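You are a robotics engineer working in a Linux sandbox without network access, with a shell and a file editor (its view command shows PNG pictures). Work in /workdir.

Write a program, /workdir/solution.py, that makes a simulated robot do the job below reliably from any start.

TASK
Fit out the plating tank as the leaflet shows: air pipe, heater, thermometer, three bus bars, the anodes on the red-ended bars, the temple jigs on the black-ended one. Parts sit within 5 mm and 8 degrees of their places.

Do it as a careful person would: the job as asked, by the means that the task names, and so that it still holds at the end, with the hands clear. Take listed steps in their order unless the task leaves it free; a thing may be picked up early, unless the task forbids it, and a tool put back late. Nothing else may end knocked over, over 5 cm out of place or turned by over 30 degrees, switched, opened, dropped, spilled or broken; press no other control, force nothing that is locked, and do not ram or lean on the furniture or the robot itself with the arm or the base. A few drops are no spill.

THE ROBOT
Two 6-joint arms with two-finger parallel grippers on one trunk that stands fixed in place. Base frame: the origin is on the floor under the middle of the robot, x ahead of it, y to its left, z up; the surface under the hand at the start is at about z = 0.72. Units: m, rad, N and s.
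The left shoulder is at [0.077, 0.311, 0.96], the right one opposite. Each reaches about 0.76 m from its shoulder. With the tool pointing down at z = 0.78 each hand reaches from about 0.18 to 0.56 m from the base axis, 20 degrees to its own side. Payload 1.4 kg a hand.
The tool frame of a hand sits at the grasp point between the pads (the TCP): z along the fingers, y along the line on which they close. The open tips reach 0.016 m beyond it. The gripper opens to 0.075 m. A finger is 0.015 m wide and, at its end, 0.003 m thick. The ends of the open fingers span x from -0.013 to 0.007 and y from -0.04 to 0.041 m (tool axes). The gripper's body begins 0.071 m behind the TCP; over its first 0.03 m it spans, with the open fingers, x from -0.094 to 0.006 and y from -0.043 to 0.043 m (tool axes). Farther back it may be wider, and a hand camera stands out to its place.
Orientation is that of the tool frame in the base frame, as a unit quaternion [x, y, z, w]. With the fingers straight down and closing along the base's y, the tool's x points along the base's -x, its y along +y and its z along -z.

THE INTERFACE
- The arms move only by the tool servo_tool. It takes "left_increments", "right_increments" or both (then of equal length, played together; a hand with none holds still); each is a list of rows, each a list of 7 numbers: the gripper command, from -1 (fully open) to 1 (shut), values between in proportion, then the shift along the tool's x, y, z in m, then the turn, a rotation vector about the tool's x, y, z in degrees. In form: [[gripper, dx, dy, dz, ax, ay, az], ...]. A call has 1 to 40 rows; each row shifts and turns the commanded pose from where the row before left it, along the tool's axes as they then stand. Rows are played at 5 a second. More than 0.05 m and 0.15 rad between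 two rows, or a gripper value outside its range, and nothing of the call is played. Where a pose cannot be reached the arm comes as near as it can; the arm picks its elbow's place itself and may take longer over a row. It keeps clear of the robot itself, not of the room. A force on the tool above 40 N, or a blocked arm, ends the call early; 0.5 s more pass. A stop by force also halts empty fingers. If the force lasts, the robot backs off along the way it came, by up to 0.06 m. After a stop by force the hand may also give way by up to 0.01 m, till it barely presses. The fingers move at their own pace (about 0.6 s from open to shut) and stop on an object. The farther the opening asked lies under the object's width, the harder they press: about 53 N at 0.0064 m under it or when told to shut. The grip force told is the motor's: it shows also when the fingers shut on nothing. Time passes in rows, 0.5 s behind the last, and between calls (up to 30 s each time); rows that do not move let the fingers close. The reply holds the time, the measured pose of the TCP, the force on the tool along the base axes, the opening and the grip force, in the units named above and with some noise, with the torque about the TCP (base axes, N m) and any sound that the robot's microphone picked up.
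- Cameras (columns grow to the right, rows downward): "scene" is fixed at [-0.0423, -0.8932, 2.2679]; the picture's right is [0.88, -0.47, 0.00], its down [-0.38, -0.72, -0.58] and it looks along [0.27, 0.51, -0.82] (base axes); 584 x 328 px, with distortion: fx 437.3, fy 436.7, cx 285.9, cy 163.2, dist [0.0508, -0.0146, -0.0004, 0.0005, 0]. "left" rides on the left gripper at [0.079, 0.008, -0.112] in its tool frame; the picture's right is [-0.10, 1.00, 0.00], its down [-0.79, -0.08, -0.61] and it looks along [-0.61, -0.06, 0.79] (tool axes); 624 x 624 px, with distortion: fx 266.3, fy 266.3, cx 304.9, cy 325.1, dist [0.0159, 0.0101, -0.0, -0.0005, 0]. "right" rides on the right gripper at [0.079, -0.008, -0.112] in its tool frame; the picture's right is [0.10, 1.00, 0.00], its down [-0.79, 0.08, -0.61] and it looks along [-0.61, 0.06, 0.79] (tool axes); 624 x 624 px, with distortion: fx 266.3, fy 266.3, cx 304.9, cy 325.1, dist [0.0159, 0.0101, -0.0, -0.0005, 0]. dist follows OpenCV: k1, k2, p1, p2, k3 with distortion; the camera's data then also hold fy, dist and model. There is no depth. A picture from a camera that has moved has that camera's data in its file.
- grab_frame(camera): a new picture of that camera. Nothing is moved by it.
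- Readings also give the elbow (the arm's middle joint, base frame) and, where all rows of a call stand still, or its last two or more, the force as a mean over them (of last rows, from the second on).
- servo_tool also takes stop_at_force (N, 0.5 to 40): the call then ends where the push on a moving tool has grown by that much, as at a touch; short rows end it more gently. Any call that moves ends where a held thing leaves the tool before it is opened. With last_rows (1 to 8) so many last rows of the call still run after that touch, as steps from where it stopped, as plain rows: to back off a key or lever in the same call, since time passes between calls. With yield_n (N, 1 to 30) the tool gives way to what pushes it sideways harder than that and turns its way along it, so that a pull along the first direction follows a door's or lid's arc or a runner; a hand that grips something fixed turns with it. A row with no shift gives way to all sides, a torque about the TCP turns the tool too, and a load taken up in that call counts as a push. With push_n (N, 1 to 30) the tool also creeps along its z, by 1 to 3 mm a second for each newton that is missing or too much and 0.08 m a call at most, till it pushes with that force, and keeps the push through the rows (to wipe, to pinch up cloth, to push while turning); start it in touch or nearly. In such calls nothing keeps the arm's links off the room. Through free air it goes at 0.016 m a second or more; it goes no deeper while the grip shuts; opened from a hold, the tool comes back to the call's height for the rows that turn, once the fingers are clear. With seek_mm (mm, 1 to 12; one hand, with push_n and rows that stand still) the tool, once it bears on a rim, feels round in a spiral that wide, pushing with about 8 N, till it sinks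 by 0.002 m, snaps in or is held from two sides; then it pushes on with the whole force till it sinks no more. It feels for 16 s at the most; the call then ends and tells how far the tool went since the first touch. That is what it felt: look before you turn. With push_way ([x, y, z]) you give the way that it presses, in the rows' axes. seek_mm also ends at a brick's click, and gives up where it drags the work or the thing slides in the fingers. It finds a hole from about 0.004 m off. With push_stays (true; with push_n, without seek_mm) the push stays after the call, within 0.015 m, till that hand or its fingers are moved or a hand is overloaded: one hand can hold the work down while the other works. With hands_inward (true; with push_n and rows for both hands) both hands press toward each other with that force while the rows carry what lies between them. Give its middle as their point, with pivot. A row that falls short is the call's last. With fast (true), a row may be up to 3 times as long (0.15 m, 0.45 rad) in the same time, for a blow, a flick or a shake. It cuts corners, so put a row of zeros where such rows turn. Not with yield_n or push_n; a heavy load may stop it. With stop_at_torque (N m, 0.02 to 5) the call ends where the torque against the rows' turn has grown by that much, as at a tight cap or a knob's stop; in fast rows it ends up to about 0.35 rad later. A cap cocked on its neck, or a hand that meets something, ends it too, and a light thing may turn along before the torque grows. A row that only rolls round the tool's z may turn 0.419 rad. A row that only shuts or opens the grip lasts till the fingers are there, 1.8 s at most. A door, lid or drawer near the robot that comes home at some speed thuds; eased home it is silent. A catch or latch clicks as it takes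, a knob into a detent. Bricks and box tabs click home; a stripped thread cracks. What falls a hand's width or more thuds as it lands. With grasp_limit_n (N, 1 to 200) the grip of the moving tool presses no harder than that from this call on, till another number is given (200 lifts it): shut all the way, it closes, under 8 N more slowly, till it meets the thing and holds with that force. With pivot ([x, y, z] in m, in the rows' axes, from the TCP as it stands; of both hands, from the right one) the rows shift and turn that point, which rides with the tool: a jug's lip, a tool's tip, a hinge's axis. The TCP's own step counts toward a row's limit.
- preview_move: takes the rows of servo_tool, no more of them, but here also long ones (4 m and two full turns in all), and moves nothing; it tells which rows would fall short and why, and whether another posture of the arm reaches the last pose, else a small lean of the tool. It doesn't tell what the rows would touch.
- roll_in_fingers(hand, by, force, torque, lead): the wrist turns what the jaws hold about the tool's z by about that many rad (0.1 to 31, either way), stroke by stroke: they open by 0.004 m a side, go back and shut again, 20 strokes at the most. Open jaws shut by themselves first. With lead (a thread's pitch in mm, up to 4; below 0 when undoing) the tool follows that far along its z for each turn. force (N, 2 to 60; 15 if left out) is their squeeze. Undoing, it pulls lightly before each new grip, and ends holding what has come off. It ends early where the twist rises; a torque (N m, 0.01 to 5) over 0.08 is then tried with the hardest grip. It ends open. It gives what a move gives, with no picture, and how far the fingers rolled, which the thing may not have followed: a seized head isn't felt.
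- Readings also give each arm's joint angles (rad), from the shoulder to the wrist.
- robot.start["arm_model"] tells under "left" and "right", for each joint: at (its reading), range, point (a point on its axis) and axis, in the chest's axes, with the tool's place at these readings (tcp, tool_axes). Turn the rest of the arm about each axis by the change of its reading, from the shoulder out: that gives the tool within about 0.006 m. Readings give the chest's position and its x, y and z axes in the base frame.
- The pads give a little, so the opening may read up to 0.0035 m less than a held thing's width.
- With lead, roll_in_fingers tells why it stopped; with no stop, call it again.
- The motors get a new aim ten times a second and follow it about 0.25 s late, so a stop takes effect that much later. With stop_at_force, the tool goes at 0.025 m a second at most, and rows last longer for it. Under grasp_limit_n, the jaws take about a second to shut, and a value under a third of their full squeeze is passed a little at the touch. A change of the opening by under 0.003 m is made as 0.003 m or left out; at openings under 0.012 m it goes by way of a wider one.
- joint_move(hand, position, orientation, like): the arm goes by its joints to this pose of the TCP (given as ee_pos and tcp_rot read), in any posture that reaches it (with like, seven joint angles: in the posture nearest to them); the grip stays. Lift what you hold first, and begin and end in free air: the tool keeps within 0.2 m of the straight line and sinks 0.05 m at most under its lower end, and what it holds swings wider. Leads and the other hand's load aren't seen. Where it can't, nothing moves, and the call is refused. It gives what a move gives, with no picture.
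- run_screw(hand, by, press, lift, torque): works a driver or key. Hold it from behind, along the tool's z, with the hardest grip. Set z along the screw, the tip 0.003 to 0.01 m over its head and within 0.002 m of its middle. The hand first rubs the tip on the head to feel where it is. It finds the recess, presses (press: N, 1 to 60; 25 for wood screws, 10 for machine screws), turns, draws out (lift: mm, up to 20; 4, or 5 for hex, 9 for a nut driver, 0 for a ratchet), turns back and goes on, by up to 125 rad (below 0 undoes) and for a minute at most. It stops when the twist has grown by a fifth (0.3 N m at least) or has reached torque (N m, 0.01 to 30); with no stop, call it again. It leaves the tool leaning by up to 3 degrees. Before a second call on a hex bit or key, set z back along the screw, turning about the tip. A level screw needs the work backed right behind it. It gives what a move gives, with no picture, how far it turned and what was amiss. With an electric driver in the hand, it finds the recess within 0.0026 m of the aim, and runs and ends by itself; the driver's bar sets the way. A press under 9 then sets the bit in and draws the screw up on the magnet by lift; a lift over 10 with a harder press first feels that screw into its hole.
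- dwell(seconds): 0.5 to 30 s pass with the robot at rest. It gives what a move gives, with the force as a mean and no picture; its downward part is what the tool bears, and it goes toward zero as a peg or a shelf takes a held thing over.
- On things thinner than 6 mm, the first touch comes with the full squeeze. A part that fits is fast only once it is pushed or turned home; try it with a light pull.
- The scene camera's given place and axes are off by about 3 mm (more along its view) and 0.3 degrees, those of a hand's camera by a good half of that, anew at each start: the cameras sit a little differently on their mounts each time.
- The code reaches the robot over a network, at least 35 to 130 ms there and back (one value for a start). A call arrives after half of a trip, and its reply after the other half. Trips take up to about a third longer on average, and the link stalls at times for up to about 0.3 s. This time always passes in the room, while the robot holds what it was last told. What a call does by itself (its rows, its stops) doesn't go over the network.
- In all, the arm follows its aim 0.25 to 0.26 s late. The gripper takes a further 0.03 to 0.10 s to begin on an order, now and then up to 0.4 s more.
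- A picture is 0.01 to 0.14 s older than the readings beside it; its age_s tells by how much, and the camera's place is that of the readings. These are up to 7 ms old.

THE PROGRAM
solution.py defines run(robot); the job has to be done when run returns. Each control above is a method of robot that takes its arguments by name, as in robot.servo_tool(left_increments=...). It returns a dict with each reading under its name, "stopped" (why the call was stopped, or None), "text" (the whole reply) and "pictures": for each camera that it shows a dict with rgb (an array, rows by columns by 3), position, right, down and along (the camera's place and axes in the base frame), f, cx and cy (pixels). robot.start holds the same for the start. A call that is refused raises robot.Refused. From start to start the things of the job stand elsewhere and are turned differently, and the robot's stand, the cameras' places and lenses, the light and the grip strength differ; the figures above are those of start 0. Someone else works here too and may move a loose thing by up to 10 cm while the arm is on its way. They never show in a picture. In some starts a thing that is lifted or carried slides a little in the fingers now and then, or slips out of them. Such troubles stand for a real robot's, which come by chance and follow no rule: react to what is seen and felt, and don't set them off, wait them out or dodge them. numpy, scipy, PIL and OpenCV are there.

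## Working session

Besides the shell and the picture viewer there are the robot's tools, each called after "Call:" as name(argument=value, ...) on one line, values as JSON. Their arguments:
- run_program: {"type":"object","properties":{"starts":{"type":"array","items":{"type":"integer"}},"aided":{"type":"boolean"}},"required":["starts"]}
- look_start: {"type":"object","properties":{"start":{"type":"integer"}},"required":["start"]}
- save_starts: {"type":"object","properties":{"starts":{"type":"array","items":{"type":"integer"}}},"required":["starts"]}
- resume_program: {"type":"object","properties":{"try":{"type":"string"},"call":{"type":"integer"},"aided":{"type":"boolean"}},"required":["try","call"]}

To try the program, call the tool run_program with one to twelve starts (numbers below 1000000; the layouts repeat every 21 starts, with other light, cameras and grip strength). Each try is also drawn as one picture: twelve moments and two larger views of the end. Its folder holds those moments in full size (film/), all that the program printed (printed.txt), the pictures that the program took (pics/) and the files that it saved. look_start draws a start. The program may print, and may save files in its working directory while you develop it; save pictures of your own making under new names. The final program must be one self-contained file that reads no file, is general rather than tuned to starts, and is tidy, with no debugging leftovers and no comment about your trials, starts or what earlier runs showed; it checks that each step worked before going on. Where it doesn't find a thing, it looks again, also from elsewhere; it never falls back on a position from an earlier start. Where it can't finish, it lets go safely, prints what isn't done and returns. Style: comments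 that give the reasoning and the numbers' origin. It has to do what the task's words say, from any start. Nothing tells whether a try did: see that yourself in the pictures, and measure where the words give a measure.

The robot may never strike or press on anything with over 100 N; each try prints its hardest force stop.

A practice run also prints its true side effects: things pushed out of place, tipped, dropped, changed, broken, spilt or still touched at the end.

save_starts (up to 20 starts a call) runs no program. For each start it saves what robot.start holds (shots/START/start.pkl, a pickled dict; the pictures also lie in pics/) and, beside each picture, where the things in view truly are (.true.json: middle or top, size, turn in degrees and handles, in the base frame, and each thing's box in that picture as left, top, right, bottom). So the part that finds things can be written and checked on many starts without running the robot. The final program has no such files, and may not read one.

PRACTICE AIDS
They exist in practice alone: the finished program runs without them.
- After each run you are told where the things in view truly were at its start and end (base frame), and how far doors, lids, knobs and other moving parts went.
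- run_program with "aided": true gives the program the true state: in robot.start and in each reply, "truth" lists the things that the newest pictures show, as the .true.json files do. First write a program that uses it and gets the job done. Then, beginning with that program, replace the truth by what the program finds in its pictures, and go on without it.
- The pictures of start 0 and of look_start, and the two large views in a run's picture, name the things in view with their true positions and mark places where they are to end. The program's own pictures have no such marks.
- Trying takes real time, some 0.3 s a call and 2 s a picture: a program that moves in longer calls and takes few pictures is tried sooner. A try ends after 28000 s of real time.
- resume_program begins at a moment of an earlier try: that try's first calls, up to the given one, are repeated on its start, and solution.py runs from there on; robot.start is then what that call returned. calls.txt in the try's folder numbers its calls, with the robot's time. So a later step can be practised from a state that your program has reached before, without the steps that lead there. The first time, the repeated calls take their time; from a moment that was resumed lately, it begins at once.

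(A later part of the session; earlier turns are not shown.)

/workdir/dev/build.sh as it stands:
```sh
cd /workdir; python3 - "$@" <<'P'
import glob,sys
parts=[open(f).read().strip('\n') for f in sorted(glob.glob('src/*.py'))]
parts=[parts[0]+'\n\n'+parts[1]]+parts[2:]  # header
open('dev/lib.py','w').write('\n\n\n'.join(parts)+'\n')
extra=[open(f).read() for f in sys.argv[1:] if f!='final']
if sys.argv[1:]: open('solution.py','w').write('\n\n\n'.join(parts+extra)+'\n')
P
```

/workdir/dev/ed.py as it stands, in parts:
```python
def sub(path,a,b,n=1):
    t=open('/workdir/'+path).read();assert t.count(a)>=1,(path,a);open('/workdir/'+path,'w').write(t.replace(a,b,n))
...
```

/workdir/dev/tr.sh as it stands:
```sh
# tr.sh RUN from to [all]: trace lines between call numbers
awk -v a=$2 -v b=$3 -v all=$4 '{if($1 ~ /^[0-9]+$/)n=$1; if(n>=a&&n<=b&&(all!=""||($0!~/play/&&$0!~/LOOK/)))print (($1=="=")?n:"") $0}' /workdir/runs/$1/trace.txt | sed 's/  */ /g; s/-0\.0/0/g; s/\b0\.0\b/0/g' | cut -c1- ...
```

```bash
cd /workdir && cat src/30_vision.py
```

```text
# --------------------------------------------------------------------- vision

BINS = 12  # edge directions, 15 degrees apart


def camera_pose(picture):
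    axes = np.array([picture["right"], picture["down"], picture["along"]], float).T
    return pose(Rotation.from_matrix(axes).as_matrix(), picture["position"])


class View:
    """One undistorted picture with its edge points and the pose of its camera."""

    def __init__(self, picture):
        rgb = picture["rgb"]
        self.height, self.width = rgb.shape[:2]
        self.f = np.array([picture["f"], picture.get("fy", picture["f"])])
        self.c = np.array([picture["cx"], picture["cy"]])
        K = np.array([[self.f[0], 0, self.c[0]], [0, self.f[1], self.c[1]], [0, 0, 1]])
        mx, my = cv2.initUndistortRectifyMap(K, np.array(picture.get("dist", np.zeros(5)), float),
                                             None, K, (self.width, self.height), cv2.CV_32FC1)
        self.rgb = cv2.remap(rgb.astype(np.float32), mx, my, cv2.INTER_CUBIC,
                             borderMode=cv2.BORDER_REPLICATE).clip(1, 255)
        self.usable = (mx > 3) & (my > 3) & (mx < self.width - 4) & (my < self.height - 4)
        self.pose = camera_pose(picture)
        self._find_edges()
        self._gaps, self._maps = None, {}

    def _find_edges(self):
        # The square root evens out the contrast of dark and bright things. Colour is
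        # grainier than brightness, so it is smoothed more and counts for less.
        root = np.sqrt(self.rgb)
        grey = root @ np.float32([0.3, 0.55, 0.15])
        layers = [(grey, 0.8), (0.7 * (root[..., 0] - root[..., 1]), 1.1),
                  (0.5 * (root[..., 2] - grey), 1.1)]
        xx = yy = xy = 0
        for layer, sigma in layers:
            layer = cv2.GaussianBlur(layer, (0, 0), sigma)
            gx, gy = cv2.Scharr(layer, -1, 1, 0) / 32, cv2.Scharr(layer, -1, 0, 1) / 32
            xx, yy, xy = xx + gx * gx, yy + gy * gy, xy + gx * gy
        power = np.sqrt((xx + yy + np.hypot(xx - yy, 2 * xy)) / 2)
        angle = np.arctan2(2 * cv2.blur(xy, (3, 3)), cv2.blur(xx - yy, (3, 3))) / 2
        nx, ny = np.cos(angle), np.sin(angle)
        x, y = np.meshgrid(np.arange(self.width, dtype=np.float32), np.arange(self.height, dtype=np.float32))
        ahead, behind = (cv2.remap(power, x + s * nx, y + s * ny, cv2.INTER_CUBIC) for s in (1, -1))
        floor = max(2.8 * np.median(power), 0.05)  # most pixels show grain alone
        peak = (power > ahead) & (power >= behind) & (power > floor) & self.usable
        off = 0.5 * (behind - ahead)[peak] / (behind + ahead - 2 * power)[peak]
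        self.edge_xy = np.c_[x[peak] + off * nx[peak], y[peak] + off * ny[peak]]
        self.edge_angle = angle[peak]
        self.edge_weight = np.minimum(power[peak] / (3 * floor), 1)
        self.tree = cKDTree(self._key(self.edge_xy, self.edge_angle))

    @staticmethod
    def _key(xy, angle):
        """Place and direction as one point, so that 15 degrees count as 2.5 pixels."""
        return np.c_[xy, 5 * np.cos(2 * angle), 5 * np.sin(2 * angle)]

    def match(self, xy, normal, within):
        """For each model point: way to the nearest like edge along the normal, and its weight."""
        angle = np.arctan2(normal[:, 1], normal[:, 0])
        gap, i = self.tree.query(self._key(xy, angle), distance_upper_bound=within + 3)
        i = np.where(np.isfinite(gap), i, 0)
        good = np.isfinite(gap) & (np.cos(2 * (self.edge_angle[i] - angle)) > 0.72)
        return ((self.edge_xy[i] - xy) * normal).sum(1), good * self.edge_weight[i]

    def forget(self, samples):
        """Disregard from now on the edges that these samples account for."""
        _, xy, normal = self.outline(samples)
        for near in self.tree.query_ball_point(self._key(xy, np.arctan2(normal[:, 1], normal[:, 0])), 2.5):
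            self.edge_weight[near] = 0
        self._gaps, self._maps = None, {}

    def response(self, sigma):
        """Per direction, how near an edge is, less the local mean so that clutter earns nothing."""
        if self._gaps is None:
            x, y = np.round(self.edge_xy).astype(int).T
            self._gaps = []
            for k in range(BINS):
                near = (np.cos(2 * (self.edge_angle - k * np.pi / BINS)) > 0.88) & (self.edge_weight > 0.45)
                free = np.ones((self.height, self.width), np.uint8)
                free[y[near], x[near]] = 0
                self._gaps.append(np.minimum(cv2.distanceTransform(free, cv2.DIST_L2, 3), 99))
        if sigma not in self._maps:
            maps = [np.exp(np.float32(-0.5 / sigma ** 2) * gap * gap) for gap in self._gaps]
            self._maps = dict([*self._maps.items()][-2:])  # they are large: keep the latest few
            self._maps[sigma] = np.array([(m - cv2.blur(m, (41, 41))) * self.usable for m in maps])
        return self._maps[sigma]

    def pixels(self, camera_points):
        return camera_points[..., :2] / np.maximum(camera_points[..., 2:], 1e-3) * self.f + self.c

    def project(self, points):
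        return self.pixels(apply(inv(self.pose), points))

    def inside(self, xy):
        x, y = np.round(xy.clip(-1, 9999)).astype(int).T
        within = (x >= 0) & (y >= 0) & (x < self.width) & (y < self.height)
        return within & self.usable[y * within, x * within]

    def outline(self, samples):
        """Camera-frame points, their pixels and their normals, for samples (point, tangent, radius)."""
        to_camera = inv(self.pose)
        p, t = apply(to_camera, samples[:, :3]), samples[:, 3:6] @ to_camera[:3, :3].T
        p = p + samples[:, 6:7] * unit(np.cross(t, p))
        along = t[:, :2] * p[:, 2:] - p[:, :2] * t[:, 2:]
        return p, self.pixels(p), unit(along[:, ::-1] * [-1, 1])

    def visible(self, things, others=()):
        """The edge samples of the things (shape, pose) that this view shows, in the room's frame."""
        samples = np.vstack([moved(shape.samples, M) for shape, M in things])
        p, xy, _ = self.outline(samples)
        tangent = samples[:, 3:6] @ self.pose[:3, :3]
        slant = np.linalg.norm(np.cross(tangent, unit(p)), axis=1)
        # Samples crowd together on far or foreshortened edges: keep one per 2 pixels or so.
        spacing = 2.5 * MM * slant * self.f[0] / np.maximum(p[:, 2], 1e-3)
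        keep = (p[:, 2] > 0.02) & self.inside(xy) & (np.arange(len(p)) * 0.618 % 1 < spacing / 2)
        samples, points = samples[keep], apply(self.pose, p[keep])
        keep = ~self.hidden(points, things) & ~self.hidden(points, others, 0.5 * MM)
        return samples[keep]

    def hidden(self, points, things, grow=-0.25 * MM):
        hidden = np.zeros(len(points), bool)
        eye = self.pose[:3, 3]
        ways = unit(points - eye)
        for shape, M in things:
            centre = apply(M, shape.centre) - eye
            ahead = np.maximum(ways @ centre, 0)
            near = ~hidden & (centre @ centre - ahead ** 2 < shape.size ** 2)
            if near.any():
                hidden[near] = shape.hides(apply(inv(M), eye), apply(inv(M), points[near]), grow)
        return hidden

    def hits(self, samples):
        """For each sample, how surely an edge lies within about a pixel of it: 0 to 1."""
        _, xy, normal = self.outline(samples)
        gap, weight = self.match(xy, normal, 1.5)
        return np.exp(-0.5 * (gap / 0.8) ** 2) * (weight > 0)

    def slopes(self, samples, frame):
        """Pixels and normals of the samples, and their gain along the normal per small motion of frame."""
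        p, xy, normal = self.outline(samples)
        to_frame = inv(frame) @ self.pose
        pull = np.c_[normal * self.f, -(normal * (xy - self.c)).sum(1)] / p[:, 2:] @ to_frame[:3, :3].T
        return xy, normal, np.c_[pull, np.cross(apply(to_frame, p), pull)]

    def fit(self, groups, frames, spread, x, scale):
        """Move each frame so that its group of samples lies on edges.

        spread is the covariance of all the motions beforehand, x a guess at them that is good
        to scale pixels. Returns the motions, their covariance, and the moved groups."""
        prior, local = np.linalg.inv(spread), [moved(samples, inv(M)) for samples, M in zip(groups, frames)]
        for scale in [s for s in (6, 3, 1.5) if s < 2 * scale] + [0.7]:
            for _ in range(5):
                poses = frames @ screw(x.reshape(-1, 6))
                groups = [moved(samples, M) for samples, M in zip(local, poses)]
                xy, normal, J = zip(*map(self.slopes, groups, poses))
                (gap, weight), J = self.match(np.vstack(xy), np.vstack(normal), 2.5 * scale), block_diag(*J)
                # Neighbouring samples share their errors, so each counts for a fifth.
                weight = 0.2 * weight / (1 + (gap / scale) ** 2) ** 2 / scale ** 2
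                information = J.T * weight @ J + prior
                step = np.linalg.solve(information, J.T @ (weight * gap) - prior @ x)
                x = x + step
                if np.abs(J @ step).max() < 0.1 * scale:
                    break
        return x, np.linalg.inv(information), groups

    def guesses(self, samples, frame, spread, count, budget=6000, within=np.inf):
        """The likeliest motions of frame as (score, motion, pixels to which it is good).

        They come from a grid over 2.5 standard deviations, laid out along the motions
        that show most in the picture and as fine as the budget allows. within says to
        how many pixels the frame's place in the picture is known already."""
        J, root = self.slopes(samples, frame)[2], np.linalg.cholesky(spread)
        axes = root @ np.linalg.eigh(root.T @ J.T @ J @ root)[1]
        # A motion may show in a few edges alone, such as the ends of a bar: go by those.
        gains, step = 0.6 * np.percentile(np.abs(J @ axes), 96, axis=0) + 1e-9, 2.0
        ranges = 1 / np.hypot(1 / gains, 1 / within)
        if ranges.max() < 1.2:
            return [(0.0, np.zeros(6), 1.5)]
        while np.prod(2 * (2.5 * ranges // step) + 1) > 2 * budget:
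            step *= 1.4
        grid = np.stack(np.meshgrid(*[np.arange(-n, n + 1) for n in 2.5 * ranges // step]), -1).reshape(-1, 6)
        grid = grid[np.linalg.norm(grid * step / ranges, axis=1) < 2.7]
        motions = grid * step / gains @ axes.T
        scores = self.scores(moved(samples, inv(frame)), frame @ screw(motions), self.response(0.6 * step))
        return [(scores[i], motions[i], 0.7 * step) for i in best_apart(scores, grid, 2.5, count)]

    def fine_guesses(self, samples, frame, spread, within):
        """The same, with a finer grid round each coarse guess."""
        result = []
        for score, x, scale in self.guesses(samples, frame, spread, 4, within=within):
            if scale > 2:
                there = frame @ screw(x)
                score, more, scale = self.guesses(moved(samples, there @ inv(frame)), there, spread, 1,
                                                  3000, 0.8 * scale)[0]
                x = x + more
            result.append((x, scale))
        return result

    def scores(self, samples, poses, maps):
        """For many poses at once, how well a thing's samples meet edges."""
        samples = samples[::len(samples) // 200 + 1]
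        p = self.outline(moved(samples, poses[len(poses) // 2]))[0]
        p = apply(inv(poses[len(poses) // 2]) @ self.pose, p)
        ends = np.vstack([p, p + MM * samples[:, 3:6]])
        ends = np.c_[ends, np.ones(len(ends))].T.astype(np.float32)
        lens = np.array([[self.f[0], 0, self.c[0]], [0, self.f[1], self.c[1]], [0, 0, 1]]) @ inv(self.pose)[:3]
        result, n = [], len(p)
        for batch in np.array_split((lens @ poses).astype(np.float32), len(poses) // 500 + 1):
            x, y, z = (batch.reshape(-1, 4) @ ends).reshape(len(batch), 3, -1).transpose(1, 0, 2)
            x, y = x / z.clip(1e-3), y / z.clip(1e-3)
            k = np.rint(np.arctan2(x[:, n:] - x[:, :n], y[:, :n] - y[:, n:]) * (BINS / np.pi)).astype(int) % BINS
            x, y = (np.rint(a[:, :n].clip(0, size - 1)).astype(int) for a, size in ((x, self.width), (y, self.height)))
            result.append(maps[k, y, x].mean(1))
        return np.concatenate(result)

    def colours(self, points, others=()):
        """The colours at those of the points that can be seen."""
        xy = self.project(points)
        x, y = np.round(xy[self.inside(xy) & ~self.hidden(points, others)]).astype(int).T
        return self.rgb[y, x]


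def moved(samples, M):
    return np.c_[apply(M, samples[:, :3]), samples[:, 3:6] @ M[:3, :3].T, samples[:, 6]]


def best_apart(scores, grid, gap, count):
    """Indices of the best scores whose grid points lie at least gap apart."""
    scores, chosen = scores.copy(), []
    while len(chosen) < count and np.isfinite(scores.max()):
        chosen.append(int(scores.argmax()))
        scores[np.linalg.norm(grid - grid[chosen[-1]], axis=1) < gap] = -np.inf
    return chosen
```

```bash
cd /workdir && python3 - <<'E'
import sys;sys.path.insert(0,'dev')
from ed import *
sub('src/30_vision.py','''        """Per direction, how near an edge is, less the local mean so that clutter earns nothing."""
''','''        """Per direction, how near an edge is, less the local mean so that clutter earns nothing.

        The maps are large, so they are kept in bytes: gaps in quarter pixels, nearness from -127 to 127."""
''')
sub('src/30_vision.py','''                self._gaps.append(np.minimum(cv2.distanceTransform(free, cv2.DIST_L2, 3), 99))
''','''                self._gaps.append(cv2.convertScaleAbs(cv2.distanceTransform(free, cv2.DIST_L2, 3).clip(0, 99), alpha=4))
''')
sub('src/30_vision.py','''            maps = [np.exp(np.float32(-0.5 / sigma ** 2) * gap * gap) for gap in self._gaps]
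            self._maps = dict([*self._maps.items()][-2:])  # they are large: keep the latest few
            self._maps[sigma] = np.array([(m - cv2.blur(m, (41, 41))) * self.usable for m in maps])
''','''            bell = np.float32(127 * np.exp(-0.5 * (np.arange(256) / (4 * sigma)) ** 2))
            maps = (bell[gap] for gap in self._gaps)
            self._maps = dict([*self._maps.items()][-2:])  # the latest few will do
            self._maps[sigma] = np.array([np.int8(np.rint(m - cv2.blur(m, (41, 41))) * self.usable) for m in maps])
''')
sub('src/30_vision.py','result.append(maps[k, y, x].mean(1))','result.append(maps[k, y, x].mean(1) / 127)')
E
bash dev/build.sh; export OMP_NUM_THREADS=1; time python3 /tmp/m.py; awk 'length>120' src/*.py; bash dev/tr.sh 034_start47 386 436 | cut -c1-200;  bash dev/tr.sh 034_start47 420 436 all | cut -c1-200
```

```text
import 95.94140625
job 98.75
views 175.92578125
search 288.4609375
PLAN astray l th0 L0 S0 c3 via 6.281698703765869 292.4609375
386 SAY Trying again: the right arm was stopped on its way.
386 PUT bus bar tank u 0 v 48 lean -8
391 = bus bar 0.73 seat[2.3 -6.9 43.9][-6.0 -1.0 0] sd[0.4 0.4 0.3] grip[0.2 1.2 -0.9][-6.3 -0.2 0] true[1.1 0.1 -0.9] tilt 10
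398 = bus bar 0.72 seat[-0.7 -0.6 41.9][-8.8 -0.3 0.1] sd[0.4 0.3 0.3] grip[0 1.4 -1.1][-6.7 -0.2 0.1] true[1.5 -0.2 -0.9] tilt 13
405 = bus bar 0.75 seat[0.5 1.4 24.2][-8.9 -0.1 0] sd[0.3 0.3 0.3] grip[-0.2 1.6 -1.2][-6.9 -0.1 0.1] true[1.6 0.1 -1.2] tilt 13
410 = bus bar 0.72 seat[-0.7 0.1 13.7][-10.9 0.3 0.9] sd[0.4 0.4 0.3] grip[0.3 1.4 -0.8][-5.3 -0.4 -0.4] true[0.8 -0.3 -0.7] tilt 13
415 = bus bar 0.76 seat[1.5 0.8 5.6][-9.2 -0.6 0.1] sd[0.3 0.3 0.2] grip[0.3 1.4 -0.9][-5.6 -0.4 -0.4] true[1.3 0.1 -0.6] tilt 12
422 = bus bar 0.75 seat[-0.9 0.4 1.9][-7.3 -0.2 -0.1] sd[0.3 0.3 0.2] grip[0.2 1.5 -1.0][-5.9 -0.4 -0.4] true[1.4 -0.4 -0.9] tilt 10
429 = bus bar 0.81 seat[0.2 1.0 0.8][-9.6 -0.9 -1.4] sd[0.8 0.9 0.5] grip[9.0 -27.3 17.5][-2.2 0.7 0.8] true[1.4 0.6 -0.8] tilt 14
435 SAY Trying again: no hand reaches with the bus bar.
435 FIND tank
 420 r play1 at [598 -104 841] miss [0.7 -1.6 2.3] [-0.3 0 -0.2] trim [2.5 1.2 3.2] F [-3 -2 4] w 16.5 
 422 LOOK r tank 0.75 heate 0.93
422 = bus bar 0.75 seat[-0.9 0.4 1.9][-7.3 -0.2 -0.1] sd[0.3 0.3 0.2] grip[0.2 1.5 -1.0][-5.9 -0.4 -0.4] true[1.4 -0.4 -0.9] tilt 10
 423 r play2 at [599 -103 843] miss [2.2 -0.8 4.2] [0.1 -0.7 -0.2] trim [2.5 1.2 3.2] F [-2 -0 1] w 24.4 
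 424 r play1 at [594 -103 849] miss [1.9 1.6 1.1] [0 -0.3 0.1] trim [1.6 1.5 2.0] F [6 3 -6] w 24.4 
 425 r play1 at [586 -105 854] miss [1.6 0.9 2.1] [0.2 -0.7 -0.1] trim [0.8 0.9 1.5] F [5 3 -4] w 24.4 
 426 r play1 at [578 -107 860] miss [1.3 1.1 3.3] [0.1 -0.9 -0.1] trim [0.1 0.5 0.6] F [7 3 -3] w 24.4 
 427 r play1 at [571 -108 864] miss [1.9 1.4 2.7] [0.1 -0.9 -0.1] trim [-0.5 0.1 -0.6] F [6 2 -5] w 24.4 
 429 LOOK r tank 0.65 heate 0.87
429 = bus bar 0.81 seat[0.2 1.0 0.8][-9.6 -0.9 -1.4] sd[0.8 0.9 0.5] grip[9.0 -27.3 17.5][-2.2 0.7 0.8] true[1.4 0.6 -0.8] tilt 14
 430 r play1 at [573 -107 877] miss [2.6 0 3.8] [0.6 -1.1 0] trim [-0.8 -0.7 -1.4] F [4 2 -4] w 24.4 
 431 r play1 at [573 -108 887] miss [2.7 -0.1 3.8] [0.8 -1.8 -0.1] trim [-1.9 -0.7 -2.6] F [3 0 -3] w 24.4 
 432 r play1 at [572 -108 895] miss [1.1 -0.6 1.3] [0.7 -1.6 -0.2] trim [-3.0 -0.6 -3.8] F [1 -0 -4] w 24.4 
 433 r play1 at [570 -108 905] miss [-0.7 -0.1 1.5] [0.6 -1.6 -0.1] trim [-3.5 -0.4 -4.4] F [3 -0 -5] w 24.4 
 434 r play1 at [570 -109 914] miss [-0.1 -0.7 0.1] [0.7 -1.5 -0.2] trim [-3.3 -0.4 -5.1] F [0 -0 -5] w 24.4 
 435 r play1 at [571 -108 922] miss [0 0.1 -2.0] [0.4 -1.6 -0.2] trim [-3.3 -0.1 -5.2] F [1 -0 -4] w 24.4 
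435 SAY Trying again: no hand reaches with the bus bar.
435 FIND tank
real	0m20.090s
user	0m20.010s
sys	0m0.111s
```

```bash
cd /workdir && bash dev/tr.sh 034_start43 595 756 | cut -c1-170; grep -n "STOP\|stopp" runs/034_start43/trace.txt | cut -c1-220 | head
```

```text
595 = bus bar 0.80 grip[0.9 1.8 -0.8][-0.9 0 0.1] true[1.1 0.1 -1.5] tilt 57
595 PUT bus bar tank u 0 v 0 lean -14
595 DROP bus bar n595 row 2/38 from[6 2 118]
596 SAY Trying again: the right arm was stopped on its way.
596 PUT bus bar tank u 0 v 0 lean -20
600 = bus bar 0.69 seat[-0.9 -1.9 47.6][-22.3 -0.4 0] sd[0.3 0.4 0.3] grip[0.8 1.7 -0.8][-0.7 0.2 0.4] true[0.4 -0.9 -0.5] tilt 19
607 = bus bar 0.70 seat[0.5 2.0 42.9][-21.2 -0.2 -0.2] sd[0.2 0.3 0.2] grip[0.8 1.7 -0.8][-0.6 0.2 0.4] true[0.4 -1.1 -0.8] tilt 18
614 = bus bar 0.73 seat[0.7 3.0 23.4][-20.8 0 0.1] sd[0.2 0.3 0.2] grip[0.8 1.7 -0.9][-0.5 0.2 0.5] true[0.4 -1.1 -0.4] tilt 17
619 = bus bar 0.75 seat[0.8 2.6 15.8][-21.1 -0.1 0.1] sd[0.2 0.3 0.2] grip[0.8 1.7 -0.9][-0.4 0.2 0.4] true[0.7 -0.9 -0.9] tilt 17
624 = bus bar 0.73 seat[0.8 2.3 7.0][-21.5 -0.2 0.2] sd[0.2 0.2 0.2] grip[0.8 1.7 -0.9][-0.3 0.2 0.4] true[0 -0.9 -1.0] tilt 18
630 = bus bar 0.74 seat[0.4 2.4 4.1][-20.9 -1.5 0] sd[0.2 0.4 0.2] grip[0.7 1.4 -0.7][0.3 0.2 0.1] true[0 -0.3 -0.1] tilt 16
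641 SAY Trying again: the bus bar is held up on its way in.
641 PUT bus bar tank u 0 v 0 lean -20
644 = bus bar 0.71 seat[1.8 -3.9 45.7][-21.3 -0.8 -0.8] sd[0.3 0.4 0.2] grip[1.1 1.9 -1.1][-0.5 0.6 1.1] true[1.0 -0.8 -0.7] tilt 16
651 = bus bar 0.72 seat[-1.1 2.0 44.4][-20.3 -0.2 0] sd[0.2 0.3 0.2] grip[1.0 2.1 -1.2][-0.9 0.7 1.3] true[0.8 -0.6 -0.4] tilt 15
658 = bus bar 0.81 seat[-0.6 2.6 23.7][-12.9 -0.4 0] sd[0.3 0.4 0.3] grip[0.8 2.4 -1.7][-8.9 0.9 1.5] true[1.0 -0.2 -0.7] tilt 16
661 SAY Trying again: the bus bar has slid in the fingers.
661 PUT bus bar tank u 0 v 0 lean -12
664 = bus bar 0.78 seat[0.8 -1.3 48.3][-13.9 -0.4 0.3] sd[0.3 0.4 0.3] grip[0.8 2.5 -1.7][-8.9 1.0 1.7] true[0.7 -0.1 -1.4] tilt 17
671 = bus bar 0.77 seat[-0.1 0.7 45.1][-13.0 -0.1 0.3] sd[0.2 0.3 0.2] grip[0.7 2.5 -1.7][-8.9 1.0 1.7] true[0.8 -0.3 -1.1] tilt 16
678 = bus bar 0.82 seat[-0.2 1.7 24.6][-13.0 -0.2 0.2] sd[0.2 0.3 0.2] grip[0.7 2.6 -1.7][-9.0 1.0 1.7] true[0.8 -0.6 -1.6] tilt 16
683 = bus bar 0.79 seat[1.5 1.7 14.6][-13.1 -0.2 0.1] sd[0.2 0.2 0.2] grip[0.7 2.6 -1.7][-9.0 1.0 1.7] true[1.4 -0.9 -1.6] tilt 16
688 = bus bar 0.80 seat[0.8 2.8 9.8][-12.8 -0.1 0.1] sd[0.2 0.2 0.2] grip[0.7 2.6 -1.7][-9.1 1.0 1.7] true[1.5 -0.9 -0.8] tilt 16
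700 = bus bar 0.80 seat[0.7 3.3 8.3][-9.4 -0.8 -0.8] sd[0.2 0.4 0.3] grip[0.4 2.1 -1.4][-10.4 0.7 1.0] true[1.1 0 -0.3] tilt 13
707 SAY Trying again: the bus bar is held up on its way in.
707 PUT bus bar tank u 0 v 0 lean -10
710 = bus bar 0.75 seat[2.2 -2.7 48.2][-11.9 0.1 -0.2] sd[0.3 0.4 0.3] grip[0.5 1.8 -1.2][-10.4 0.7 1.0] true[0.7 -0.4 -0.3] tilt 15
717 = bus bar 0.75 seat[0.8 1.5 44.7][-11.1 0 -0.5] sd[0.2 0.3 0.2] grip[0.5 1.6 -1.1][-10.3 0.7 1.0] true[0.8 -0.6 -0.7] tilt 14
724 = bus bar 0.78 seat[0.3 1.9 24.4][-10.8 0 -0.4] sd[0.2 0.3 0.2] grip[0.5 1.6 -1.1][-10.3 0.7 0.9] true[0.5 -0.2 -0.4] tilt 14
729 = bus bar 0.79 seat[1.3 1.5 15.5][-11.0 -0.2 -0.7] sd[0.2 0.2 0.2] grip[0.5 1.5 -1.1][-10.3 0.7 0.9] true[0.7 -0.1 -0.5] tilt 14
734 = bus bar 0.81 seat[0.4 2.3 10.5][-10.8 -0.2 -0.6] sd[0.2 0.2 0.2] grip[0.5 1.5 -1.0][-10.2 0.7 0.9] true[0.1 -0.2 -0.5] tilt 14
740 = bus bar 0.79 seat[1.3 1.3 1.0][-10.8 -0.4 -0.8] sd[0.2 0.2 0.2] grip[0.5 1.5 -1.0][-10.2 0.7 0.9] true[-0.2 -0.1 0] tilt 14
746 = bus bar 0.77 seat[0.8 0.5 1.3][-11.3 -0.2 -0.3] sd[0.3 0.7 0.5] grip[1.7 -25.0 20.7][-7.7 0 -0.4] true[0.5 -0.2 -1.2] tilt 15
752 PICK bus bar right az 180 tilt 40 lean 4 w 5.8 skew 12
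755 = bus bar 0.70 grip[-3.4 -4.4 62.1][22.7 0.3 -0.1] true[-12.5 -2.9 -0.8] tilt 15
755 SAY Trying again: the bus bar has been moved.
755 SAY Trying again: no hand reaches with the bus bar.
755 FIND tank
309:306 SAY Trying again: the right arm was stopped on its way.
370:369 SAY Trying again: the right arm was stopped on its way.
516:516 SAY Trying again: the right arm was stopped on its way.
594:596 SAY Trying again: the right arm was stopped on its way.
874:    878 r play1 at [420 -55 748] miss [0.0 0.0 0.0] [0.0 0.0 0.0] trim [-9.6 -9.6 9.6] F [-5 -7 19] w 22.2 stopped in row 1 (right hand): the force on the tool passed its limit at 44 N (the readings are from after th
934:934 SAY Trying again: the right arm was stopped on its way.
998:1000 SAY Trying again: the right arm was stopped on its way.
```

```bash
cd /workdir && bash dev/tr.sh 034_start43 861 886 all | cut -c1-170; echo; bash dev/tr.sh 034_start60 917 1392 | cut -c1-150 | awk 'NR<22 || NR>60' | head -50
```

```text
 861 LOOK r tank 0.76 jig s 0.66
861 FOUND bus bar [0.7 1.2 0.4][-13.8 -0.2 -0.1]
861 SAY Trying again: no hand reaches with the bus bar.
861 GONE black bar: the bus bar would not go into its place
861 FIND tank
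 862 r play27 at [391 -237 1012] miss [19.5 8.5 -42.4] [1.7 -8.1 -0.9] trim [0 0 0] F [5 2 2] w 75.0 
 864 LOOK r anode 0.58 jig s 0.74 bar r 0.81
864 PICK bus bar right az 180 tilt 25 lean 0 w 5.8 skew 0
 865 r play28 at [406 -63 901] miss [35.9 12.3 -36.3] [1.9 -8.0 -0.4] trim [0 0 0] F [-6 -3 -1] w 22.0 
 867 LOOK r tank 0.74 anode 0.54 heate 0.72 bar r 0.75
867 = bus bar 0.66 grip[-13.3 38.9 146.4][8.2 2.3 -0.3] true[0.5 0.7 0] tilt 0
 868 r play1 at [419 -58 754] miss [50.6 15.0 -35.9] [1.1 -6.9 -0.8] trim [0 0 0] F [-5 -1 2] w 22.0 
 870 LOOK r tank 0.37 bar r 0.76
870 = bus bar 0.83 grip[-22.8 52.0 0.2][7.4 2.3 -0.3] true[0.5 0.7 0] tilt 0
 871 r play1 at [422 -56 751] miss [52.2 17.6 -33.3] [2.6 -6.4 -0.6] trim [-1.2 -1.2 1.2] F [-5 -2 2] w 22.0 
 872 r play1 at [420 -56 750] miss [50.8 18.4 -30.4] [2.9 -6.2 -0.4] trim [-2.4 -2.4 2.4] F [2 -1 11] w 22.0 
 873 r play1 at [420 -55 749] miss [50.2 18.6 -26.1] [3.2 -6.2 -0.5] trim [-3.6 -3.6 3.6] F [-1 -2 15] w 22.0 
 874 r play1 at [419 -56 747] miss [50.0 18.5 -23.1] [3.6 -5.9 -0.7] trim [-4.8 -4.8 4.8] F [-3 -5 24] w 22.2 
 875 r play1 at [419 -56 746] miss [50.0 18.3 -19.2] [4.1 -5.9 -0.7] trim [-6.0 -6.0 6.0] F [-2 -7 31] w 22.2 
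 876 r play1 at [418 -57 743] miss [48.2 17.4 -18.1] [4.1 -5.7 -0.7] trim [-7.2 -7.2 7.2] F [-3 -6 32] w 22.2 
 877 r play1 at [417 -57 741] miss [48.0 17.1 -15.0] [4.4 -5.7 -0.9] trim [-8.4 -8.4 8.4] F [-5 -9 37] w 22.2 
 878 r play1 at [420 -55 748] miss [0 0 0] [0 0 0] trim [-9.6 -9.6 9.6] F [-5 -7 19] w 22.2 stopped in row 1 (right hand): the force on the tool passed its limit at 44 N 
 879 r play1 at [412 -58 751] miss [-7.7 -3.4 3.1] [0.8 -0.4 0] trim [-8.4 -8.4 8.4] F [5 3 -2] w 22.0 
 881 LOOK r tank 0.91 bar r 0.76
881 = bus bar 0.82 grip[-17.5 42.2 -3.5][5.7 6.6 -1.3] true[0.5 0.7 0] tilt 0
 882 r play1 at [396 -66 758] miss [-14.7 -7.1 -0.8] [-0.1 2.2 0] trim [-7.2 -7.2 7.3] F [4 4 -3] w 22.0 
 883 r play1 at [396 -66 766] miss [-15.5 -6.4 0.1] [-0.1 2.7 0.1] trim [-6.0 -6.0 7.7] F [1 1 -4] w 22.0 
 884 r play1 at [397 -65 774] miss [-14.5 -4.9 -0.2] [-0.1 2.8 -0.1] trim [-4.8 -4.8 7.7] F [1 -0 -4] w 22.0 
 885 r play1 at [398 -63 781] miss [-13.1 -3.0 -0.5] [-0.1 2.9 0] trim [-3.6 -3.6 7.8] F [0 -0 -4] w 22.0 
885 SAY Trying again: something is in the fingers' way.
 886 r play1 at [385 -67 788] miss [-13.3 -4.0 -2.3] [-0.4 3.0 -0.1] trim [-2.4 -2.4 8.0] F [0 -1 -4] w 22.0 

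917 FELL bus bar n881 row 0/31 from[1 2 43] -> [3 -1 -0] yaw 0 tilt 55 z 0.740 found err [0 0 1] tilt 53
917 PICK bus bar left az 0 tilt 30 lean 0 w 5.8 skew 0
920 = bus bar 0.80 grip[-20.5 109.9 112.2][-1.3 0.4 -0.5] true[1.5 0.4 -0.7] tilt 55
923 = bus bar 0.83 grip[-21.4 -4.9 29.0][-2.0 -0.2 0.4] true[1.7 -0.1 -0.9] tilt 55
951 = bus bar 0.67 grip[0 5.3 6.0][1.7 -1.2 1.1] true[1.6 -0.1 -0.7] tilt 55
959 = bus bar 0.76 grip[-2.5 -0.1 3.6][0.5 -1.4 0.1] true[1.8 -1.4 -0.6] tilt 55
994 = bus bar 0.73 grip[-2.7 -0.2 3.7][0.2 -1.4 -0.2] true[1.1 -2.0 -1.3] tilt 54
994 PUT bus bar bar rest u 0 v 0 lean 0
997 = bus bar 0.73 seat[-7.9 -15.5 68.9][-0.1 0.3 -0.1] sd[0.7 0.2 0.5] grip[-2.8 0 3.8][0.5 -1.4 -0.1] true[0.5 -1.0 -1.1] tilt 0
1008 = bus bar 0.77 seat[-1.9 -7.9 46.0][-0.5 0.3 0] sd[0.7 0.2 0.4] grip[-2.9 0 3.9][0.6 -1.3 0] true[1.3 -1.5 -1.3] tilt 1
1015 = bus bar 0.74 seat[-0.5 -8.1 22.3][-0.6 0.2 0] sd[0.6 0.2 0.4] grip[-3.1 0 4.0][0.6 -1.3 0] true[1.7 -1.2 -0.6] tilt 1
1020 = bus bar 0.75 seat[0.1 -7.6 16.4][-0.7 0.1 0] sd[0.6 0.2 0.4] grip[-3.2 0.1 4.1][0.8 -1.3 0] true[1.3 -0.6 -0.7] tilt 1
1025 = bus bar 0.76 seat[0.1 -8.5 8.2][-0.8 0.1 -0.1] sd[0.5 0.2 0.3] grip[-3.3 0.1 4.2][0.9 -1.3 0.1] true[1.2 -0.7 -0.6] tilt 1
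1033 = bus bar 0.73 seat[-0.1 -7.5 6.2][0.1 0.4 0] sd[0.5 0.2 0.3] grip[-3.3 0.1 4.3][1.0 -1.3 0.1] true[1.2 -0.9 -0.6] tilt 1
1042 SAY Trying again: the bus bar is held up on its way in.
1051 PUT bus bar bar rest u 0 v 0 lean 0
1054 = bus bar 0.74 seat[-9.7 -18.4 66.7][-0.4 0.7 -0.2] sd[0.6 0.2 0.4] grip[-3.4 0.1 4.4][1.0 -1.6 0.1] true[1.4 -1.0 -1.1] tilt 0
1065 = bus bar 0.75 seat[-0.4 -5.6 45.6][0.1 0.3 -0.2] sd[0.6 0.2 0.3] grip[-3.5 0.1 4.5][1.0 -1.6 0.2] true[1.0 -1.1 -1.0] tilt 1
1072 = bus bar 0.74 seat[-0.3 -5.6 24.5][0.2 0.1 -0.2] sd[0.5 0.2 0.3] grip[-3.6 0.1 4.5][1.1 -1.6 0.2] true[1.1 -1.0 0.1] tilt 1
1077 = bus bar 0.76 seat[-0.2 -5.0 17.2][0.2 0 -0.1] sd[0.5 0.2 0.3] grip[-3.6 0.1 4.5][1.2 -1.6 0.2] true[1.5 -0.9 -0.6] tilt 1
1082 = bus bar 0.79 seat[-1.6 -4.5 8.9][0 0.2 0.1] sd[0.5 0.1 0.3] grip[-3.7 0.1 4.6][1.3 -1.6 0.2] true[0.9 -1.3 -0.3] tilt 1
1364 = bus bar 0.76 seat[-1.1 -4.4 9.9][0.3 0 0.2] sd[0.6 0.1 0.3] grip[-3.1 0.2 4.2][3.3 -12.4 -0.1] true[1.3 -1.8 -0.4] tilt 3
1372 = bus bar 0.74 seat[3.9 -4.0 7.9][-0.2 -1.1 0] sd[0.7 0.2 0.7] grip[-2.4 0.1 2.0][4.6 -13.4 -0.7] true[1.2 -2.8 -2.4] tilt 3
1380 SAY Trying again: the bus bar is held up on its way in.
1385 PUT bus bar bar rest u 0 v 0 lean 0
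1389 SAY Trying again: the bus bar has fallen out of the hand.
```

```bash
cd /workdir && bash dev/tr.sh 034_start43 830 862 all | grep -v LOOK | cut -c1-170; echo; bash dev/tr.sh 034_start60 1076 1364 all | cut -c1-150 | awk 'NR<22 || NR%22==0' | head -50; sed -n '1083,1088p' runs/034_start60/calls.txt
```

```text
 832 r play9 at [343 -418 981] miss [23.8 8.8 -55.3] [1.8 -8.3 -0.4] trim [0 0 0] F [2 -1 -4] w 75.0 
 833 l play31 at [450 -10 940] miss [-1.3 0.2 -7.1] [0.4 0.3 0.4] trim [0 0 0] F [5 -5 0] w 74.6 
835 FOUND bus bar [0.6 1.3 0.4][-13.9 0.1 0.1]
835 SAY Trying again: no hand reaches with the bus bar.
835 FIND tank
 836 r play10 at [341 -418 982] miss [21.9 8.8 -54.9] [2.0 -7.8 -0.3] trim [0 0 0] F [3 -2 -2] w 75.0 
 837 l play37 at [368 215 1047] miss [-2.6 -0.5 -6.6] [0.7 0.6 0.1] trim [0 0 0] F [1 -1 -1] w 74.6 
839 HUNT 19
839 FIND black bar
 840 r play9 at [342 -418 982] miss [22.8 8.5 -54.9] [1.7 -8.2 -0.6] trim [0 0 0] F [1 0 -2] w 75.0 
 841 l play25 at [456 -8 945] miss [-1.7 0.8 -5.0] [0.3 0.3 -0.3] trim [0 0 0] F [-6 4 -2] w 74.6 
 844 r play10 at [342 -418 981] miss [23.1 8.8 -55.8] [1.7 -8.0 -0.5] trim [0 0 0] F [0 0 -4] w 75.0 
 845 l play31 at [453 -13 942] miss [-0.1 -0.5 -5.6] [0.3 -0.1 0.6] trim [0 0 0] F [-8 7 -3] w 74.6 
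 848 r play10 at [343 -418 982] miss [23.9 9.0 -54.2] [1.7 -8.2 -0.3] trim [0 0 0] F [1 1 -3] w 75.0 
 849 l play31 at [451 -11 940] miss [-0.5 0 -7.1] [0.4 0.1 0.3] trim [0 0 0] F [-1 2 -1] w 74.6 
 852 l play31 at [319 423 1030] miss [-2.7 -1.8 -3.8] [0.4 0.1 -0.1] trim [0 0 0] F [4 1 2] w 74.6 
 853 r play25 at [553 -72 940] miss [38.3 13.9 -10.2] [2.8 -9.2 -0.8] trim [0 0 0] F [-7 -4 -1] w 75.0 
 856 r play31 at [552 -76 935] miss [35.8 11.6 -12.3] [2.1 -8.4 0.3] trim [0 0 0] F [-10 -4 -2] w 75.0 
 859 r play31 at [551 -79 933] miss [32.5 10.5 -16.4] [1.6 -7.9 0] trim [0 0 0] F [8 3 -0] w 75.0 
861 FOUND bus bar [0.7 1.2 0.4][-13.8 -0.2 -0.1]
861 SAY Trying again: no hand reaches with the bus bar.
861 GONE black bar: the bus bar would not go into its place
861 FIND tank
 862 r play27 at [391 -237 1012] miss [19.5 8.5 -42.4] [1.7 -8.1 -0.9] trim [0 0 0] F [5 2 2] w 75.0 

 1077 LOOK l tank 0.80 jig s 0.65 bar r 0.77
1077 = bus bar 0.76 seat[-0.2 -5.0 17.2][0.2 0 -0.1] sd[0.5 0.2 0.3] grip[-3.6 0.1 4.5][1.2 -1.6 0.2] true[1.5 -0.9 -0.6] tilt 1
 1078 l play1 at [390 -40 780] miss [-4.2 0.4 0.9] [0.1 -0.2 0.1] trim [10.0 -7.3 -10.0] F [-1 -1 1] w 5.3 
 1079 l play1 at [390 -40 777] miss [-4.6 0.1 0.9] [0.1 -0.2 0] trim [10.0 -7.5 -10.0] F [0 0 1] w 5.3 
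 1080 l play1 at [390 -40 774] miss [-4.5 0.2 -0.2] [0.1 -0.1 -0.1] trim [10.0 -7.5 -10.0] F [-3 3 0] w 5.3 
 1082 LOOK l tank 0.83 jig s 0.66 bar r 0.78
1082 = bus bar 0.79 seat[-1.6 -4.5 8.9][0 0.2 0.1] sd[0.5 0.1 0.3] grip[-3.7 0.1 4.6][1.3 -1.6 0.2] true[0.9 -1.3 -0.3] tilt 1
 1083 l play1 at [390 -42 773] miss [-4.0 -0.8 0.6] [0 -0.4 0] trim [10.0 -8.1 -10.0] F [0 0 0] w 5.3 
 1084 l play1 at [390 -41 770] miss [-3.5 -0.6 0.5] [0 -0.5 0] trim [10.0 -7.7 -10.0] F [-0 0 2] w 5.3 
 1085 l play1 at [391 -41 770] miss [-3.0 -0.6 2.1] [0 -0.7 0.1] trim [10.0 -7.5 -10.0] F [0 0 2] w 5.3 
 1086 l play1 at [390 -42 768] miss [-3.1 -0.9 2.2] [-0.2 -0.7 -0.1] trim [10.0 -7.3 -10.0] F [-0 1 3] w 5.3 
 1087 l play1 at [390 -42 767] miss [-3.0 -0.9 3.9] [-0.2 -0.8 -0.1] trim [10.0 -6.8 -10.0] F [-2 2 6] w 5.3 
 1088 l play1 at [391 -41 767] miss [-2.5 -0.6 3.7] [-0.3 -0.8 0.1] trim [10.0 -6.4 -10.0] F [1 0 8] w 5.3 
 1089 l play1 at [390 -42 768] miss [-1.3 -1.2 0.9] [-0.4 -0.8 -0.2] trim [10.0 -7.7 -10.0] F [5 -3 2] w 5.3 
 1091 LOOK l tank 0.82 jig s 0.67 bar r 0.76
1091 = bus bar 0.77 seat[-1.3 -2.3 3.3][1.3 2.5 0.3] sd[0.7 0.2 0.4] grip[-3.2 0.2 4.4][1.6 -4.6 0.1] true[1.8 -1.9 -0.7] tilt 3
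 1092 l play1 at [387 -42 776] miss [-1.0 -1.6 1.2] [-0.2 -1.4 -0.1] trim [10.0 -7.6 -10.0] F [3 -1 -6] w 5.3 
 1093 l play1 at [385 -42 782] miss [-2.1 -0.8 0] [0.1 -0.7 -0.2] trim [10.0 -6.9 -10.0] F [1 -1 -6] w 5.3 
 1094 l play1 at [383 -42 790] miss [-3.6 -1.1 0.9] [0 -0.8 -0.3] trim [10.0 -6.6 -10.0] F [-0 -0 -7] w 5.3 
 1095 l play1 at [380 -40 796] miss [-5.1 1.2 -1.2] [0.3 -0.5 -0.3] trim [10.0 -6.2 -10.0] F [5 -5 -6] w 5.3 
 1096 l play1 at [384 -40 804] miss [-2.5 0.4 0] [0.4 -0.8 0] trim [10.0 -6.7 -9.5] F [2 -4 -6] w 5.3 
 1097 l play1 at [385 -41 810] miss [-2.1 -0.3 -0.1] [0 -0.8 -0.1] trim [10.0 -7.0 -9.5] F [-0 -1 -8] w 5.3 
 1117 l play1 at [385 -39 813] miss [-8.1 0.8 0.9] [-0.3 0.3 -0.3] trim [8.4 -7.1 -7.4] F [-6 5 -1] w 5.3 
 1139 l play1 at [386 -41 771] miss [-5.5 -0.9 1.5] [-0.2 -0.2 -0.6] trim [10.0 -7.2 -9.9] F [-0 1 2] w 5.3 
 1160 l play1 at [378 -37 879] miss [-3.8 0.1 0.4] [-0.3 -0.4 -0.2] trim [10.0 -8.4 -9.1] F [0 1 -6] w 5.3 
 1182 LOOK l tank 0.79 jig s 0.71 bar r 0.77
 1203 l play1 at [378 -42 776] miss [-4.6 -0.4 -0.4] [-0.2 -0.2 -0.2] trim [10.0 -7.2 -9.0] F [6 -4 -6] w 5.3 
1223 = bus bar 0.72 seat[-11.7 -19.4 63.7][-0.6 0.7 0.4] sd[0.8 0.2 0.4] grip[-3.4 0.1 4.5][2.3 -7.8 0.2] true[1.6 -1.3 -0.2] tilt 1
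 1246 LOOK l tank 0.84 jig s 0.69 bar r 0.75
 1267 l play1 at [373 -39 797] miss [-6.3 0 0.1] [0.1 -0.1 -0.7] trim [10.0 -8.1 -7.7] F [6 -4 -6] w 5.3 
 1287 l play1 at [382 -35 819] miss [-10.5 3.6 2.6] [0.2 0.1 0.1] trim [6.0 -6.0 -6.0] F [-7 4 0] w 5.3 
1309 = bus bar 0.78 seat[-0.3 -5.7 9.2][0.4 0.1 -0.4] sd[0.6 0.1 0.3] grip[-3.0 0.2 4.3][2.8 -10.3 0] true[1.6 -2.1 -0.6] tilt 2
 1330 l play1 at [380 -38 860] miss [-2.8 -0.6 0.3] [-0.3 -0.3 -0.1] trim [10.0 -7.8 -8.8] F [0 -1 -6] w 5.3 
 1351 l play1 at [386 -39 791] miss [-5.5 -0.4 -0.6] [0.2 -0.4 0] trim [10.0 -8.4 -9.5] F [-4 2 -0] w 5.3 
1083 1552.6 s servo_tool
1084 1553.3 s servo_tool
1085 1554.1 s servo_tool
1086 1554.9 s servo_tool
1087 1555.6 s servo_tool
1088 1556.4 s servo_tool
```

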